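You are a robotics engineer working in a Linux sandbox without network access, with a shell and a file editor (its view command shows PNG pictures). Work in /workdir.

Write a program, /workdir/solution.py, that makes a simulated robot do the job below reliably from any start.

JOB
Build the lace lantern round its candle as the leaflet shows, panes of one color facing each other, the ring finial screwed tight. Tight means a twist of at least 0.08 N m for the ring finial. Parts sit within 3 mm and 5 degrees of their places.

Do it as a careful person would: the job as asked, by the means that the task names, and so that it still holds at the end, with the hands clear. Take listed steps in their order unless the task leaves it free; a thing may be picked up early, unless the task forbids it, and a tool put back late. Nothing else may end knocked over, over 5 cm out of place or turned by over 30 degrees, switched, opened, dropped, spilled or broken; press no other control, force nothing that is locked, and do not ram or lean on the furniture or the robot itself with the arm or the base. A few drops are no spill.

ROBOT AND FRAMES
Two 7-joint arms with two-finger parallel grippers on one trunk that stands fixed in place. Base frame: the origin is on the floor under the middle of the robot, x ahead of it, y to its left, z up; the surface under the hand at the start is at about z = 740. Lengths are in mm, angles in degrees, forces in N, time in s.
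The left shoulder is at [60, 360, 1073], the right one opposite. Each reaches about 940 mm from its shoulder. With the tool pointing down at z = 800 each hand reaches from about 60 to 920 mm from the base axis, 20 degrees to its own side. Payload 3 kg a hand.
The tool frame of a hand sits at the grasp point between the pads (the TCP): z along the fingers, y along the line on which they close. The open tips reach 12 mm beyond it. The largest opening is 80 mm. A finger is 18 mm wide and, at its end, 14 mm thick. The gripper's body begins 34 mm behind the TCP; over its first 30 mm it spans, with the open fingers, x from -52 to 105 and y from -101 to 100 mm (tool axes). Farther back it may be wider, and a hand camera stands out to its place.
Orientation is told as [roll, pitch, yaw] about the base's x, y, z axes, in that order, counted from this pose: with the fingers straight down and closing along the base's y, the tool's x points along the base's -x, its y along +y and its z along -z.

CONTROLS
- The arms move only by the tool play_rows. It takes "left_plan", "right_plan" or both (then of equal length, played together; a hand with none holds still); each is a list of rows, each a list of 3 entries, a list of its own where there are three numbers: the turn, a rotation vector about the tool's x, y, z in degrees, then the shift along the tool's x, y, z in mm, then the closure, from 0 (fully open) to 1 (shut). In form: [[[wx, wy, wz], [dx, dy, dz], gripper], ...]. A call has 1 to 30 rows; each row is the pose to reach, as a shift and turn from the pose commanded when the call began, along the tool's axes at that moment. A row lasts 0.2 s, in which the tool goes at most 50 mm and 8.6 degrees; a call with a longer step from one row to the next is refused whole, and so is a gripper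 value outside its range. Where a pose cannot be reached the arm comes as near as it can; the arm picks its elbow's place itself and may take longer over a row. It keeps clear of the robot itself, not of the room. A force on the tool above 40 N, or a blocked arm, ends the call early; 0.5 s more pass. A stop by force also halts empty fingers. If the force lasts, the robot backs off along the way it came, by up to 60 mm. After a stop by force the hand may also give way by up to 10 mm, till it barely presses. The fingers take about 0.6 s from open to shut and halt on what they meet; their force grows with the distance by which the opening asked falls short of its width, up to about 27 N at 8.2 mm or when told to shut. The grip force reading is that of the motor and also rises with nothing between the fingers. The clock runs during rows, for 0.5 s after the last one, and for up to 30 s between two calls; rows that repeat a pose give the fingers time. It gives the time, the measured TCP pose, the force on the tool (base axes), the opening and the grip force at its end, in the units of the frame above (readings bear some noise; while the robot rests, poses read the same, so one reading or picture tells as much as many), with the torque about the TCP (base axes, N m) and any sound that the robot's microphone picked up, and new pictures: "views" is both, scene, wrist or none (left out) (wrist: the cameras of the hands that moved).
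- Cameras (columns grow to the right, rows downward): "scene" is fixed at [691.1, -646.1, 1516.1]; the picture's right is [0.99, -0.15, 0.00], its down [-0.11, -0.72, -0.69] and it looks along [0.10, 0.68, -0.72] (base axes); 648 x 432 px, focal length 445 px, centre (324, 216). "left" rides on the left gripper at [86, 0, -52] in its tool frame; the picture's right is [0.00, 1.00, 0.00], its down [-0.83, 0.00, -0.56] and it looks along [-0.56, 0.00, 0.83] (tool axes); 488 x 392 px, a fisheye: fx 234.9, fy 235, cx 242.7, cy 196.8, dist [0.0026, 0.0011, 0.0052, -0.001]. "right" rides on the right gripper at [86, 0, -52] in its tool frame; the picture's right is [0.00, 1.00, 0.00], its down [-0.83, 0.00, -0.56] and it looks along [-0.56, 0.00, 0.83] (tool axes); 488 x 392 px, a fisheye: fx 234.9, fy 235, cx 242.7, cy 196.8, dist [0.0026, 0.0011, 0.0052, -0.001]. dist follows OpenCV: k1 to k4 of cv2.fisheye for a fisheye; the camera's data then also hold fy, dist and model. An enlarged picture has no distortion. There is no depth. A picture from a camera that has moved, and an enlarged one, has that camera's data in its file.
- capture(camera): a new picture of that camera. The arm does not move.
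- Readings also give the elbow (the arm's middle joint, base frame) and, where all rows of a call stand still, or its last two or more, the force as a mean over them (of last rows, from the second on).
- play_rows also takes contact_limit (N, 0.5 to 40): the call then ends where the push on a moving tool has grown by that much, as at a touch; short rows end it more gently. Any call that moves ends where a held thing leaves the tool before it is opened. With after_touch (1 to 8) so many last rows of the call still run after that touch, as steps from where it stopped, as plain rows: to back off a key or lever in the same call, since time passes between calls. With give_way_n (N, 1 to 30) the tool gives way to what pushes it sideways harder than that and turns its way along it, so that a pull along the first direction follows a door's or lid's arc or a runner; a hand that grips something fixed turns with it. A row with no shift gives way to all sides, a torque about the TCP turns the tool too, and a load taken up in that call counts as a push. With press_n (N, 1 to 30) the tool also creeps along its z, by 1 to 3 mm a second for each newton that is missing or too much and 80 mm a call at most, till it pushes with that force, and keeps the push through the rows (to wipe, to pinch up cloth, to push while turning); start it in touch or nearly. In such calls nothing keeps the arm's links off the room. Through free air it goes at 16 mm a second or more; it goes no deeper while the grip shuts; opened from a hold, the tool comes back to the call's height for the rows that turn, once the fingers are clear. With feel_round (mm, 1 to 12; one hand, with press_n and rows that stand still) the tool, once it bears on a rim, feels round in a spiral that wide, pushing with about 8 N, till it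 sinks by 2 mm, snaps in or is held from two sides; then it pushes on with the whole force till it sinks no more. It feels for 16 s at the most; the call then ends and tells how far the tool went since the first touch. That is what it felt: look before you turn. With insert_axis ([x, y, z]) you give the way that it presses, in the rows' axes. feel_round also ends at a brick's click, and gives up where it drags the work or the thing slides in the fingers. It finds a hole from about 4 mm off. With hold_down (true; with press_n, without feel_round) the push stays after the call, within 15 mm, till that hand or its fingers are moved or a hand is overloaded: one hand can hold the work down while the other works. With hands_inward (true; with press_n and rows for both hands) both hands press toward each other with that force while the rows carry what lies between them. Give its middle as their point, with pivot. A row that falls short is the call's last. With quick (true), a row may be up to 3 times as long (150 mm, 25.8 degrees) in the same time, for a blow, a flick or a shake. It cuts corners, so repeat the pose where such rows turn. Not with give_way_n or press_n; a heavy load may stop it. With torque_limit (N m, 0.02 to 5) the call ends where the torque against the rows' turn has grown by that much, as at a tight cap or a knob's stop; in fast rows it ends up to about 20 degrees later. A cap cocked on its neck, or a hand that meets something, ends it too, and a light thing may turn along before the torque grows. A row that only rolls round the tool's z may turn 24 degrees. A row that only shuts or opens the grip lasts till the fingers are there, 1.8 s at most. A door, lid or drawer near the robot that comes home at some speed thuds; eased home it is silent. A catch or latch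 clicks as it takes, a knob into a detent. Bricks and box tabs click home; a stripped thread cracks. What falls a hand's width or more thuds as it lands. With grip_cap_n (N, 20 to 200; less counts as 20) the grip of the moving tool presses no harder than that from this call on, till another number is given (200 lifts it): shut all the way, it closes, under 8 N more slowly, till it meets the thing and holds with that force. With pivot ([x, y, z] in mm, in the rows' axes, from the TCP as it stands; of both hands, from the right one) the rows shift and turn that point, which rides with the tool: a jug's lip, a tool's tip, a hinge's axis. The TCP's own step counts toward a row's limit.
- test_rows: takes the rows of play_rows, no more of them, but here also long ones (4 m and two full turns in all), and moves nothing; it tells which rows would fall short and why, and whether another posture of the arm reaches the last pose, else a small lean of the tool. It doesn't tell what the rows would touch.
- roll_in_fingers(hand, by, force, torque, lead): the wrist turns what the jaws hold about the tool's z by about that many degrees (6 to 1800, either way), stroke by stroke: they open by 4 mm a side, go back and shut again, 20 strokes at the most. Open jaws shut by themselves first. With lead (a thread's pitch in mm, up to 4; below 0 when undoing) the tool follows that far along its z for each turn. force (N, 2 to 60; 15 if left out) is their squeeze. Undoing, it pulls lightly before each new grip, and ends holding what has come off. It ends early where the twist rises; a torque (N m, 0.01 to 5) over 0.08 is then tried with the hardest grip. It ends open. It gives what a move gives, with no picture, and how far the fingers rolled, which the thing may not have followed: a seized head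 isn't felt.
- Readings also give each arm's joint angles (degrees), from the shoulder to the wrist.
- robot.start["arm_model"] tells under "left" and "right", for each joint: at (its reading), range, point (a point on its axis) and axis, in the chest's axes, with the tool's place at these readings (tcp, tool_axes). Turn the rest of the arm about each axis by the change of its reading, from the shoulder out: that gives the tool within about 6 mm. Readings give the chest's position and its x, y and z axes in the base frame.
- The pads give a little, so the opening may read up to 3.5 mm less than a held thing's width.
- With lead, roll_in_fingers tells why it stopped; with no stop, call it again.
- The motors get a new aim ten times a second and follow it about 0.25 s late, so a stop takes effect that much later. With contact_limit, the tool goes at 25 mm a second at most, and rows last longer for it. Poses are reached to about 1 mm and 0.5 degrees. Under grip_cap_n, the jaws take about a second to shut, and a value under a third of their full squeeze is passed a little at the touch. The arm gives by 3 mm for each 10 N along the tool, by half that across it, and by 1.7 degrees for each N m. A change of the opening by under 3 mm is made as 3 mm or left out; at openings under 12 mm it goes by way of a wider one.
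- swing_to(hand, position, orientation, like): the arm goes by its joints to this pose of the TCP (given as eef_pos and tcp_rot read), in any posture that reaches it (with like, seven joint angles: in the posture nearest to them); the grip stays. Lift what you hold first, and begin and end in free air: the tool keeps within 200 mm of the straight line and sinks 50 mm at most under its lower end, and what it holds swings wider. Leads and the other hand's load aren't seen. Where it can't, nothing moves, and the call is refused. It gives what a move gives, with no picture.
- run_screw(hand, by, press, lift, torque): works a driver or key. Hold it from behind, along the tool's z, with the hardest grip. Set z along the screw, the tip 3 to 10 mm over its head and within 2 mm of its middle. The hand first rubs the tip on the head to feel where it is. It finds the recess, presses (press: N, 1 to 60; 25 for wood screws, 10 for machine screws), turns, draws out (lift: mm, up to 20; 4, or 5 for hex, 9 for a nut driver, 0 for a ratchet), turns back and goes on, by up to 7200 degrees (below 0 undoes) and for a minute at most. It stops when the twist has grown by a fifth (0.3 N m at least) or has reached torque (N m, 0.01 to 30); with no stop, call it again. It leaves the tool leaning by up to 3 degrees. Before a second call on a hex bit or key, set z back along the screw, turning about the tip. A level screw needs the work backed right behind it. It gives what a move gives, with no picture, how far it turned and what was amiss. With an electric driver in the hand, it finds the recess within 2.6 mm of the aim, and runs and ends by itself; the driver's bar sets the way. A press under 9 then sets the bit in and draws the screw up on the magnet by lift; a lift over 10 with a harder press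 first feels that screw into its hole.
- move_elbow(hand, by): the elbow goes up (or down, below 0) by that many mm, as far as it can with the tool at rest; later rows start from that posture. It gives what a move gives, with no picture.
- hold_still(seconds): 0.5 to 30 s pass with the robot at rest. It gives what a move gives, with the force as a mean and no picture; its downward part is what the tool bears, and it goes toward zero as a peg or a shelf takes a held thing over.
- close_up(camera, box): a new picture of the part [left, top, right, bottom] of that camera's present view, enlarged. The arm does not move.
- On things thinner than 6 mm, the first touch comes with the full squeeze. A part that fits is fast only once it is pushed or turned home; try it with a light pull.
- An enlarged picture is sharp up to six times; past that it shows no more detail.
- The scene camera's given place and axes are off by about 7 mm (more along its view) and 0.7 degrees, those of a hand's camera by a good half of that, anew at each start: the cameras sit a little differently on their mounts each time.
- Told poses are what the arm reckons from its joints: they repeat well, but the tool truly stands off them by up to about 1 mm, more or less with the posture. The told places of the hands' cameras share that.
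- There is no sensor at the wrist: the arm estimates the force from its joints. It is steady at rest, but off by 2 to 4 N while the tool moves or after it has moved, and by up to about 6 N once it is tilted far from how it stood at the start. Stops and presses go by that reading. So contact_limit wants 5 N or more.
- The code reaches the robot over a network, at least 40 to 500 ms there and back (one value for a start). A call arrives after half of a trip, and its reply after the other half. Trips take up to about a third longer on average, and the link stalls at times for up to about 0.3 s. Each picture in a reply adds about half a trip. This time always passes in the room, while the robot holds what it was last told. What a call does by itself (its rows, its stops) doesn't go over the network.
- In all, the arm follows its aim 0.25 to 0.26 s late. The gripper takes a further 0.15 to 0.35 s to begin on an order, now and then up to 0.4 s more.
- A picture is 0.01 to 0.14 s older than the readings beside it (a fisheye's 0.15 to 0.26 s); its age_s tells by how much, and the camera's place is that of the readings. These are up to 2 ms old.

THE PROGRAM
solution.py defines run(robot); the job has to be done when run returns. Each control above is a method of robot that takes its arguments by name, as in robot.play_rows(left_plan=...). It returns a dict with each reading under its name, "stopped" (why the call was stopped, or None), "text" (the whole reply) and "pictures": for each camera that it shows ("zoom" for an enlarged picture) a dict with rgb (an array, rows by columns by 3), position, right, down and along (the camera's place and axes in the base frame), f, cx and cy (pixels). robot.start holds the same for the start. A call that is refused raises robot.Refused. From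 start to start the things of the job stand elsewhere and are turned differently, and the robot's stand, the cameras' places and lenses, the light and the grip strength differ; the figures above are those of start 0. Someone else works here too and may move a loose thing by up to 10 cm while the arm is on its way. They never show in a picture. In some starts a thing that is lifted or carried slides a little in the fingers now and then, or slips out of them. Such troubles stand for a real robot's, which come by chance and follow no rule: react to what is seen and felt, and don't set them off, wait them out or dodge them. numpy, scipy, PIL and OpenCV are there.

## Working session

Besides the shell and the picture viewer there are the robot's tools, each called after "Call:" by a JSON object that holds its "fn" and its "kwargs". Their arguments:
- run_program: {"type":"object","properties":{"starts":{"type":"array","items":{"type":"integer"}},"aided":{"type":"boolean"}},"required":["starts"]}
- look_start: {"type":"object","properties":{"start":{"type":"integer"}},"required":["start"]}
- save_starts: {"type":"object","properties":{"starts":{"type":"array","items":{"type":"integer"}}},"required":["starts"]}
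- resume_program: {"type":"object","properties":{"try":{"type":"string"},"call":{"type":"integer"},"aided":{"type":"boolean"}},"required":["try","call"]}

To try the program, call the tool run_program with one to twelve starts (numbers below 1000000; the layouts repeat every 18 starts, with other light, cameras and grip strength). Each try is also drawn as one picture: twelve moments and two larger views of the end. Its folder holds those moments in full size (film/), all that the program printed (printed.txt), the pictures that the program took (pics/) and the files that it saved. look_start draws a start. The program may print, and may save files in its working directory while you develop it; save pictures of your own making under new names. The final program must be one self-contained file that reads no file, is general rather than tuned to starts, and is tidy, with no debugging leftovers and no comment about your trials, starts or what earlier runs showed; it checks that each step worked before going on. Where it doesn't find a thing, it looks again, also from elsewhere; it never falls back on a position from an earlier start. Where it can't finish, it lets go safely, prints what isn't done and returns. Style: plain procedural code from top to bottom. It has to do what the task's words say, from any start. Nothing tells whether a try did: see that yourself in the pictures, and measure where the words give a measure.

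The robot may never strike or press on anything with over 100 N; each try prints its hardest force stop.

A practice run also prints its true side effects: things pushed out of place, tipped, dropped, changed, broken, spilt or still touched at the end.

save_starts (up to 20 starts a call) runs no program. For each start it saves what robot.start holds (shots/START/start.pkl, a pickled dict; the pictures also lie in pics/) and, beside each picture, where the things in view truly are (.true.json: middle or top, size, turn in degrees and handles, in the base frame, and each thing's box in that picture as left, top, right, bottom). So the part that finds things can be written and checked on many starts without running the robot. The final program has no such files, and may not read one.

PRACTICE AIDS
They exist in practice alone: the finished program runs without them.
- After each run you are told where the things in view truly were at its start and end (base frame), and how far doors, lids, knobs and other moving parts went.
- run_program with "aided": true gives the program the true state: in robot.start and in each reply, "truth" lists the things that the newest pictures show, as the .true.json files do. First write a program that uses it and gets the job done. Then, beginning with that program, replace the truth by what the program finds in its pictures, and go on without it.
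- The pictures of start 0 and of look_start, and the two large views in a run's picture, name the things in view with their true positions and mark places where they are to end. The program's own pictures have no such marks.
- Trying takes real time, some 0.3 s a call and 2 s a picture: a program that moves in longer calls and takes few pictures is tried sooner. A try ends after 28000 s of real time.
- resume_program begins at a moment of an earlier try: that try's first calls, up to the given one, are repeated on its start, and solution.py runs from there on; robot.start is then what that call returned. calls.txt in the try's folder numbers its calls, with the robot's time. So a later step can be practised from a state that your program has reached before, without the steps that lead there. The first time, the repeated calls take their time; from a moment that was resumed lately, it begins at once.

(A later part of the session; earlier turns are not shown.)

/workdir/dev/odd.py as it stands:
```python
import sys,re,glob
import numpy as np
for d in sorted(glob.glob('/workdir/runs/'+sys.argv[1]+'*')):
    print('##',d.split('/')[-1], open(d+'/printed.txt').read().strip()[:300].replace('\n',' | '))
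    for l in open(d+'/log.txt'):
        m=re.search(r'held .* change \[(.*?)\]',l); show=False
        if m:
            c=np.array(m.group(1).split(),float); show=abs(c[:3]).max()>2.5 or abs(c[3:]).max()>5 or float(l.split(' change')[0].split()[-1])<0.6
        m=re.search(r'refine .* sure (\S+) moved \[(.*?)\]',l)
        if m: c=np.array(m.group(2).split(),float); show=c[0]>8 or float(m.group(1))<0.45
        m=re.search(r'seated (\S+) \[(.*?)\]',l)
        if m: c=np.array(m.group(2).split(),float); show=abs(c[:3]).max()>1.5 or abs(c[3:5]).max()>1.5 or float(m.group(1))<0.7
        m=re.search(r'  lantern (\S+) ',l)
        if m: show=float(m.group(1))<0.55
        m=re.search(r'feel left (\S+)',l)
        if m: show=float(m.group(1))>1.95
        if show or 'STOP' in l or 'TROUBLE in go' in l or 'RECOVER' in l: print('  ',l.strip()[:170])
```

View /workdir/start0/pics/000_scene.png

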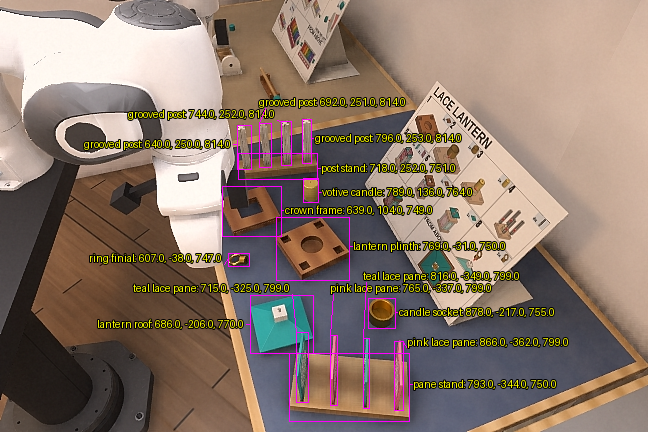

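```bash
cd /workdir; ls runs/029_start13 | head -50; cat runs/029_start13/printed.txt; sed -n 1,140p runs/029_start13/log.txt | cut -c1-170
```

```text
calls.txt
film
film.png
log.txt
pics
printed.txt
s0027_plinth.pkl
s0060_socket.pkl
s0120_candle.pkl
s0142_post0.pkl
s0162_post1.pkl
s0188_post2.pkl
s0214_post3.pkl
s0234_teal0.pkl
s0257_pink0.pkl
s0277_teal1.pkl
s0297_pink1.pkl
s0317_frame.pkl
s0340_roof.pkl
s0360_finial.pkl
s0379_handed.pkl
s0492_end.pkl
solution.py
v001_calibrate.pkl
v002_calibrate.pkl
v003_calibrate.pkl
v004_calibrate.pkl
v005_wide_views.pkl
v006_wide_views.pkl
v007_sight.pkl
v008_sight.pkl
v009_sight.pkl
v010_sight.pkl
v011_sight.pkl
v012_sight.pkl
v013_sight.pkl
v014_sight.pkl
v015_sight.pkl
v016_calibrate.pkl
v017_calibrate.pkl
v018_sight.pkl
v019_calibrate.pkl
v020_calibrate.pkl
v021_sight.pkl
v022_sight.pkl
v023_shift.pkl
v024_sight.pkl
v025_sight.pkl
v026_sight.pkl
v027_shift.pkl
[1 0s]  photo 1 calibrate l f 745 track [-0.   0.1 -0.  -0.  -0.   0. ]
[2 0s]  photo 2 calibrate l f 745 track [ 0.  0.  0. -0.  0. -0.]
[2 0s] calibrate left True None [-1.58  2.78  3.72  0.04  0.19  0.41]
[3 0s]  photo 3 calibrate r f 745 track [-0.  -0.  -0.1  0.  -0.   0. ]
[4 0s]  photo 4 calibrate r f 745 track [ 0.  0.  0. -0.  0. -0.]
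[4 0s] calibrate right True None [-4.38 -6.81  5.71  0.1   0.04  0.23]
[8 5s]  photo 5 wide_views l f 286 track [ 0.2 -0.3 -0.5  0.1  0.2 -0.1]
[9 5s]  photo 6 wide_views r f 285 track [ 0.3 -0.3  0.3 -0.1 -0.  -0.2]
[10 5s]  photo 7 sight l f 1212 track [ 0.1  0.3 -0.1  0.1 -0.   0. ]
[10 5s]   refine plinth share 0.99 sure 0.99 moved [0.8 0. ] err [-0.3 -1.4 -0.5] yaw -0.9 tilt 0.0/0
[11 5s]  photo 8 sight l f 1019 track [ 0.  -0.1  0.  -0.   0.  -0. ]
[11 5s]   refine frame share 0.97 sure 0.97 moved [0.9 0. ] err [ 1.   0.3 -0.8] yaw -0.5 tilt 0.0/0
[12 5s]  photo 9 sight l f 1134 track [-0.   0.1 -0.   0.   0.   0. ]
[12 5s]   refine roof share 0.94 sure 0.94 moved [0.6 0.1] err [-1.7 -0.3  0.4] yaw -0.9 tilt 0.1/0
[13 5s]  photo 10 sight l f 657 track [-0.  0. -0. -0. -0. -0.]
[13 5s]   refine postrack share 0.9 sure 0.89 moved [0.5 0. ] err [ 1.5 -0.9 -0.4] yaw -0.0 tilt 0.1/0
[14 5s]  photo 11 sight r f 823 track [ 0.1  0.2 -0.1  0.   0.  -0. ]
[14 5s]   refine panerack share 0.74 sure 0.72 moved [0.1 0. ] err [-7.4 -2.4 -0. ] yaw 0.1 tilt 0.0/0
[15 5s]  photo 12 sight l f 1325 track [ 0.  -0.1  0.  -0.   0.  -0. ]
[15 5s]   refine candle share 0.93 sure 0.93 moved [0.5 0. ] err [-0.8  0.5 -0.4] yaw 32.9 tilt 0.0/0
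[16 5s]  photo 13 sight r f 1560 track [-0. -0. -0. -0. -0.  0.]
[16 5s]   refine socket share 0.78 sure 0.78 moved [0.9 2.3] err [-3.9 -1.4  0.2] yaw -16.3 tilt 0.0/0
[17 5s]  photo 14 sight r f 1460 track [ 0. -0.  0. -0.  0. -0.]
[17 5s]   refine finial share 0.79 sure 0.79 moved [1.2 4.1] err [-7.2  1.1  4.6] yaw 0.3 tilt 104.7/104
[20 44s]  photo 15 sight l f 757 track [-0.7  0.1  0.5 -0.3 -0.2  0.1]
[20 44s]   refine plinth share 1.0 sure 1.0 moved [1.1 0. ] err [ 0.3 -0.7 -0.9] yaw -0.9 tilt 0.0/0
[21 44s]  photo 16 calibrate l f 699 track [-0.  -0.  -0.1  0.  -0.  -0. ]
[22 44s]  photo 17 calibrate l f 722 track [ 0. -0.  0.  0.  0. -0.]
[22 44s] calibrate left True [ 0.17  0.25 -0.  ] [-2.06  3.18  3.59  0.29  0.42  0.36]
[25 52s]  photo 18 sight r f 721 track [-1.2 -1.   1.5  0.2 -0.2  0.3]
[25 52s]   refine plinth share 0.49 sure 0.48 moved [8.8 0.2] err [-8.2 -3.  -0.8] yaw -0.7 tilt 0.0/0
[26 52s]  photo 19 calibrate r f 636 track [ 0.   0.  -0.2 -0.  -0.  -0. ]
[27 52s]  photo 20 calibrate r f 686 track [ 0.  0.  0. -0.  0. -0.]
[27 52s] calibrate right True [-0.56 -0.13  0.  ] [ 1.4  -2.58 12.94 -0.04 -0.48  0.03]
[27 52s] ===== plinth real 104
[31 67s]  photo 21 sight l f 299 track [-0.1  0.6 -0.8 -0.1 -0.  -0. ]
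[31 67s]   refine plinth share 0.99 sure 0.99 moved [9.4 0. ] err [ 0.7  0.  -0.1] yaw -0.7 tilt 0.1/0
[33 69s]  photo 22 sight l f 299 track [ 0.  -0.  -0.3 -0.1 -0.  -0.1]
[33 69s]   refine plinth share 0.99 sure 0.82 moved [0.3 0. ] err [ 0.9 -0.1 -0.3] yaw -0.7 tilt 0.1/0
[35 72s]   feel left 1.1 F [0.4, -1.2, 3.3]
[36 74s]   jaws left 0 -> 34.0
[37 75s]   took plinth left lean 0 spare 61
[39 80s]  photo 23 shift l f 262 track [ 0.5 -0.   0.6 -0.1  0.3  0.1]
[39 80s]   held plinth 0.98 change [-0.2  0.   0.8  0.3 -0.   0.1] err [-0.   0.5 -1.3] yaw -0.2 tilt 0.3/0
[41 83s]   feel left 0.8 F [-0.1, 0.1, 0.9]
[42 84s]   jaws left 48.5 -> 48.1
[44 86s]  photo 24 sight l f 289 track [-0.3 -0.6  0.3  0.1 -0.3  0.2]
[44 86s]   refine plinth share 1.0 sure 0.97 moved [2.1 0.2] err [-0.1  0.9 -2.1] yaw -0.2 tilt 0.0/0
[44 86s] == park finial
[47 101s]  photo 25 sight r f 961 track [ 1.3  0.5  0.2 -0.3  0.2  0.2]
[47 101s]   refine finial share 0.99 sure 0.99 moved [6.1 1.4] err [-1.   1.8  4.6] yaw -0.7 tilt 103.7/104
[49 102s]  photo 26 sight r f 1220 track [-0.3  0.4 -0.2 -0.1  0.2 -0.3]
[49 102s]   refine finial share 0.97 sure 0.94 moved [0.9 0.7] err [-1.7  1.6  5.2] yaw -0.2 tilt 103.8/104
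[51 105s]   feel left 0.5 F [0.5, 1.1, 1.0]
[52 107s]   jaws right 0 -> 19.2
[53 108s]   took finial right lean 13 spare 21
[55 115s]  photo 27 shift r f 1308 track [ 0.4 -0.1  0.8  0.1  0.4  0.3]
[55 115s]   held finial 1.0 change [-2.2  0.1  1.3 -0.  -0.6 -0. ] err [-2.   0.5  3.8] yaw 0.0 tilt 104.5/105
[57 117s]   feel left 0.6 F [0.7, 0.0, 1.2]
[58 118s]   jaws right 33.6 -> 33.2
[60 120s]  photo 28 sight r f 864 track [ 0.3  0.1 -0.2  0.1 -0.2 -0.3]
[60 120s]   refine finial share 0.93 sure 0.93 moved [3.2 4.1] err [-0.3 -0.7  3.8] yaw -0.5 tilt 104.0/104
[60 120s] ===== socket real 175
[60 120s] == park socket
[60 120s] == park finial
[62 139s]  photo 29 sight r f 750 track [-0.2  0.4  0.  -0.1  0.1  0. ]
[62 139s]   refine finial share 0.94 sure 0.94 moved [0.3 2.3] err [-0.  -0.6  3.5] yaw 0.5 tilt 105.3/104
[64 142s]  photo 30 sight r f 1071 track [-0.  -0.5 -0.1 -0.2  0.1 -0.2]
[64 142s]   refine finial share 0.93 sure 0.93 moved [0.2 1. ] err [-0.  -0.4  3.5] yaw 0.5 tilt 104.8/104
[66 145s]   feel left 0.5 F [0.7, 1.7, 1.1]
[67 146s]   jaws right 0 -> 18.9
[68 148s]   took finial right lean 3 spare 42
[70 154s]  photo 31 shift r f 1306 track [ 0.5  0.9  0.5 -0.1 -0.2 -0.2]
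[70 154s]   held finial 0.96 change [-1.8 -0.1  0.4  0.4 -1.4  0.1] err [0.5 1.3 3.1] yaw -0.5 tilt 102.5/103
[72 156s]   feel left 1.0 F [1.5, 1.0, 0.0]
[73 158s]   jaws right 33.6 -> 34.0
[75 159s]  photo 32 sight r f 1080 track [-0.3 -1.  -1.   0.   0.2  0.4]
[75 159s]   refine finial share 0.92 sure 0.92 moved [1.6 0.8] err [-1.4  1.6  3.6] yaw 0.9 tilt 104.4/104
[75 159s] == park socket
[77 183s]  photo 33 sight r f 655 track [ 1.  -0.2  0.5  0.   0.2 -0.2]
[77 183s]   refine socket share 0.96 sure 0.96 moved [4.6 0. ] err [ 0.2  0.6 -0.1] yaw -16.3 tilt 0.0/0
[79 185s]  photo 34 sight r f 741 track [-0.6  0.6 -0.5 -0.4 -0.   0.2]
[79 185s]   refine socket share 0.99 sure 0.99 moved [1.1 0.3] err [ 0.3 -0.   0.7] yaw -16.0 tilt 0.0/0
[81 188s]   feel left 0.8 F [1.2, 2.0, 0.6]
[82 189s]   jaws right 0 -> 5.4
[83 190s]   took socket right lean 21 spare 19
[85 193s]  photo 35 shift r f 674 track [ 0.3 -0.2 -0.1  0.  -0.2  0.1]
[85 193s]   held socket 0.81 change [-1.  -1.1  1.4  0.4  0.6  0.1] err [-0.  -0.2  0.7] yaw -17.4 tilt 0.6/1
[87 196s]   feel left 1.0 F [3.0, 0.6, 0.6]
[88 197s]   jaws right 19.6 -> 19.4
[90 199s]  photo 36 sight r f 612 track [-0.4  0.  -0.2  0.1  0.1  0.2]
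[90 199s]   refine socket share 0.94 sure 0.94 moved [1.2 0.2] err [-1.  -0.2  0.7] yaw -17.4 tilt 0.0/0
[93 211s]  photo 37 sight r f 584 track [-0.3 -0.5 -0.2 -0.1  0.1 -0.1]
[93 211s]   refine socket share 0.93 sure 0.92 moved [0.8 0. ] err [-0.9  0.6  0.7] yaw -17.4 tilt 0.0/0
[95 213s]  photo 38 sight r f 712 track [-0.   0.3  0.6  0.3 -0.1  0. ]
[95 213s]   refine socket share 0.96 sure 0.96 moved [0.7 0. ] err [-0.3  0.4  0.8] yaw -17.4 tilt 0.0/0
[97 216s]   feel left 0.6 F [0.7, 1.5, 0.9]
[98 218s]   jaws right 0 -> 47.2
[99 219s]   took socket right lean 10 spare 37
[101 224s]  photo 39 line_up r f 365 track [-0.2  0.2 -0.8 -0.1  0.4 -0.4]
[101 224s]   held socket 0.99 change [-1.   0.1  1.   0.3 -0.4  0.1] err [-1.1  1.1  0.5] yaw -16.8 tilt 0.2/0
[101 224s]   lantern 0.98 [662.84  44.16 741.31] 180.0 err [-1.2  1.2  1.3] yaw -0.0 tilt 0.0/0
[101 224s]   seat 0.98 [-0.  -0.   0.1 -0.  -0.  -0. ] part off [-0.3  1.5 32.1  0.2 -0.   0.2]
[103 226s]  photo 40 line_up r f 315 track [ 0.4 -0.1  0.9  0.  -0.1  0.4]
[103 226s]   held socket 0.98 change [ 0.2  0.1 -0.1 -0.1  0.2 -0. ] err [-1.4  0.4 -0.3] yaw -17.3 tilt 0.1/0
[103 226s]   lantern 0.99 [662.87  43.76 739.47] 179.9 err [-1.1  0.8 -0.5] yaw -0.1 tilt 0.0/0
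[103 226s]   seat 0.99 [-0. -0. -0.  0.  0.  0.] part off [ 0.2 -0.4 20.2 -0.1 -0.1 -0.2]
[105 227s]  photo 41 line_up r f 314 track [ 0.2  0.3  0.  -0.   0.1  0.2]
[105 227s]   held socket 0.98 change [ 0.1 -0.  -0.1  0.1  0.1  0. ] err [-0.5  0.5  0.6] yaw -17.4 tilt 0.3/0
[105 227s]   lantern 0.99 [662.9   43.82 740.03] 179.9 err [-1.1  0.8  0. ] yaw -0.1 tilt 0.0/0
[105 227s]   seat 0.99 [-0. -0. -0. -0. -0. -0.] part off [ 0.2 -0.5 18.5 -0.1 -0.3 -0.2]
[108 231s]   STOP play_rows stopped in row 6 (right hand): the force on the tool changed by as much as was asked; the commanded pose now lies on the row's line, as far al
[108 231s]   feel left 5.8 F [0.7, 1.4, 0.3]
[111 232s]  photo 42 line_up r f 369 track [-0.1  0.3 -0.7  0.  -0.3  0.2]
[111 232s]   held socket 0.98 change [-0.3 -0.1  0.2  0.1 -0.4  0. ] err [-1.2  0.5  0.5] yaw -17.4 tilt 0.7/0
[111 232s]   lantern 0.99 [663.    43.64 739.85] 179.9 err [-1.   0.6 -0.1] yaw -0.1 tilt 0.0/0
[111 232s]   seat 0.99 [-0. -0. -0. -0. -0. -0.] part off [-0.9  0.4 36.6  0.6  0.4 -0.3]
[113 234s]  photo 43 line_up r f 315 track [ 0.2  0.   0.5 -0.2  0.3 -0.2]
[113 234s]   held socket 0.97 change [ 0.3  0.1 -0.2 -0.1  0.3 -0. ] err [-1.3  1.   0.6] yaw -16.9 tilt 0.6/1
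[113 234s]   lantern 1.0 [662.96  43.59 739.91] 179.9 err [-1.   0.6 -0.1] yaw -0.1 tilt 0.0/0
[113 234s]   seat 0.99 [-0. -0. -0.  0.  0.  0.] part off [ 0.4 -0.7 18.7 -0.6 -0.2  0.2]
[116 239s]   feel left 0.5 F [0.9, -0.9, 0.0]
[117 240s]   feel left 0.3 F [0.3, -0.4, 0.7]
[118 241s]   jaws right 60 -> 60.2
[120 242s]  photo 44 check_seated r f 436 track [ 0.2 -0.  -0.   0.1 -0.1  0.3]
[120 242s]   lantern 0.99 [663.14  43.45 739.47] 179.9 err [-0.9  0.4 -0.5] yaw -0.1 tilt 0.0/0
[120 242s]   seated 0.96 [ 0.3 -0.1  0.3  0.1  0.   0. ] err [-0.8  0.1 -0.2] yaw -17.1 tilt 0.1/0
[120 242s] ===== candle real 330
[123 261s]  photo 45 sight l f 757 track [ 0.9 -1.5 -1.2  0.3  0.4 -0.1]
[123 261s]   refine candle share 0.92 sure 0.89 moved [0.9 2.7] err [-1.  -0.3 -0.8] yaw 35.5 tilt 0.0/0
[125 262s]  photo 46 sight l f 838 track [-0.5  0.1 -0.3 -0.2 -0.2 -0.1]
[125 262s]   refine candle share 0.88 sure 0.84 moved [0.9 0.2] err [-0.6 -0.3 -1.6] yaw 35.7 tilt 0.0/0
[127 265s]   feel left 0.7 F [0.2, -2.6, 1.4]
[128 267s]   jaws left 0 -> 35.6
[129 268s]   took candle left lean 0 spare 162
[131 272s]  photo 47 line_up l f 380 track [-0.1 -0.4  0.6  0.   0.1 -0.3]
[131 272s]   held candle 0.98 change [-0.8  0.2  0.   0.  -1.2 -0. ] err [ 0.1  0.1 -1.5] yaw 36.2 tilt 1.2/0
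[131 272s]   lantern 0.95 [664.21  43.92 738.61] 179.7 err [ 0.2  0.9 -1.4] yaw -0.3 tilt 0.0/0
[131 272s]   seat 0.96 [ 0.4  0.1  0.2 -0.   0.   0. ] part off [ 1.7 -1.5 48.1 -0.  -1.2  0.5]
[133 274s]  photo 48 line_up l f 596 track [ 0.6  0.8  0.2 -0.1 -0.3  0.4]
```

```bash
cd /workdir; python3 dev/odd.py 029 | grep -a -E '##|held' | cut -c1-150; grep -a -B6 -A3 'left the tool' runs/029_start14/log.txt | cut -c1-200
```

```text
## 029_start1 Not done: the finial could not be gripped
   [152 276s]   held post 1 0.95 change [-3.   0.1  1.6  0.2  0.5 -0.3] err [-0.5  0.2 -2.5] yaw -0.2 tilt 0.5/0
   [270 491s]   held pink 1 0.97 change [ 0.4 -0.1  6.6 -0.1  0.5 -0.3] err [-0.8  0.9 -0.3] yaw 0.4 tilt 0.6/0
## 029_start11 Not done: the left hand was stopped on its way: stopped in row 4 (left hand): the arm was blocked (forearm on something outside); the c
   [53 107s]   held plinth 0.97 change [-0.1 -0.1  3.  -0.1  0.1  0.1] err [-0.6  0.1 -0.2] yaw 0.2 tilt 0.2/0
## 029_start13 
   [198 357s]   held post 2 0.8 change [-3.3  0.5  8.7  0.5  3.4 -0.4] err [0.8 0.6 7.8] yaw -0.1 tilt 3.2/0
   [201 359s]   held post 2 0.96 change [ 3.3 -0.5  9.4 -0.1 -2.4  0.7] err [ 0.4 -0.6 -2.1] yaw -1.0 tilt 2.1/2
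   [329 565s]   held frame 0.91 change [-2.1  0.3  4.6 -0.1  0.1 -0. ] err [ 0.6 -0.5 -2.2] yaw -0.3 tilt 0.4/0
## 029_start14 Not done: the right hand was stopped on its way: stopped in row 5 (right hand): the held thing left the tool; the commanded pose is now
   [72 159s]   held socket 0.84 change [-0.9 -1.   3.8  0.1  2.4 -0.3] err [-0.1 -0.6 -1.8] yaw 4.4 tilt 2.3/0
   [248 444s]   held pink 0 0.99 change [ 1.5  0.1 11.7 -0.3  0.4  0.2] err [ 0.7 -0.3  0.3] yaw -0.2 tilt 0.8/1
   [344 613s]   STOP play_rows stopped in row 5 (right hand): the held thing left the tool; the commanded pose is now the measured one [] [[-0.4, -1.1
   [344 613s]   TROUBLE in go the right hand was stopped on its way: stopped in row 5 (right hand): the held thing left the tool; the commanded pose i
[338 605s]  photo 105 sight r f 1042 track [-0.4  0.2 -0.8  0.2 -0.1 -0.1]
[338 605s]   refine finial share 0.98 sure 0.98 moved [2.5 1.7] err [-0.7  0.4  3.9] yaw 1.0 tilt 103.9/104
[340 607s]  photo 106 sight r f 1381 track [-0.2 -0.2  0.3  0.1  0.1 -0.1]
[340 607s]   refine finial share 0.97 sure 0.94 moved [1.5 0.7] err [0.9 0.3 3.7] yaw 0.7 tilt 103.7/104
[342 610s]   feel left 1.0 F [-0.1, -0.3, 0.7]
[343 611s]   jaws right 0 -> 19.2
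[344 613s]   STOP play_rows stopped in row 5 (right hand): the held thing left the tool; the commanded pose is now the measured one [] [[-0.4, -1.1, 1.3], [1.3, 0.7, -2.3]]
[344 613s]   TROUBLE in go the right hand was stopped on its way: stopped in row 5 (right hand): the held thing left the tool; the commanded pose is now the measured one
[344 613s]   TROUBLE in take the right hand was stopped on its way: stopped in row 5 (right hand): the held thing left the tool; the commanded pose is now the measured one
[344 613s]   TROUBLE in fit_finial the right hand was stopped on its way: stopped in row 5 (right hand): the held thing left the tool; the commanded pose is now the measured one
[344 613s]   TROUBLE in build the right hand was stopped on its way: stopped in row 5 (right hand): the held thing left the tool; the commanded pose is now the measured one
```

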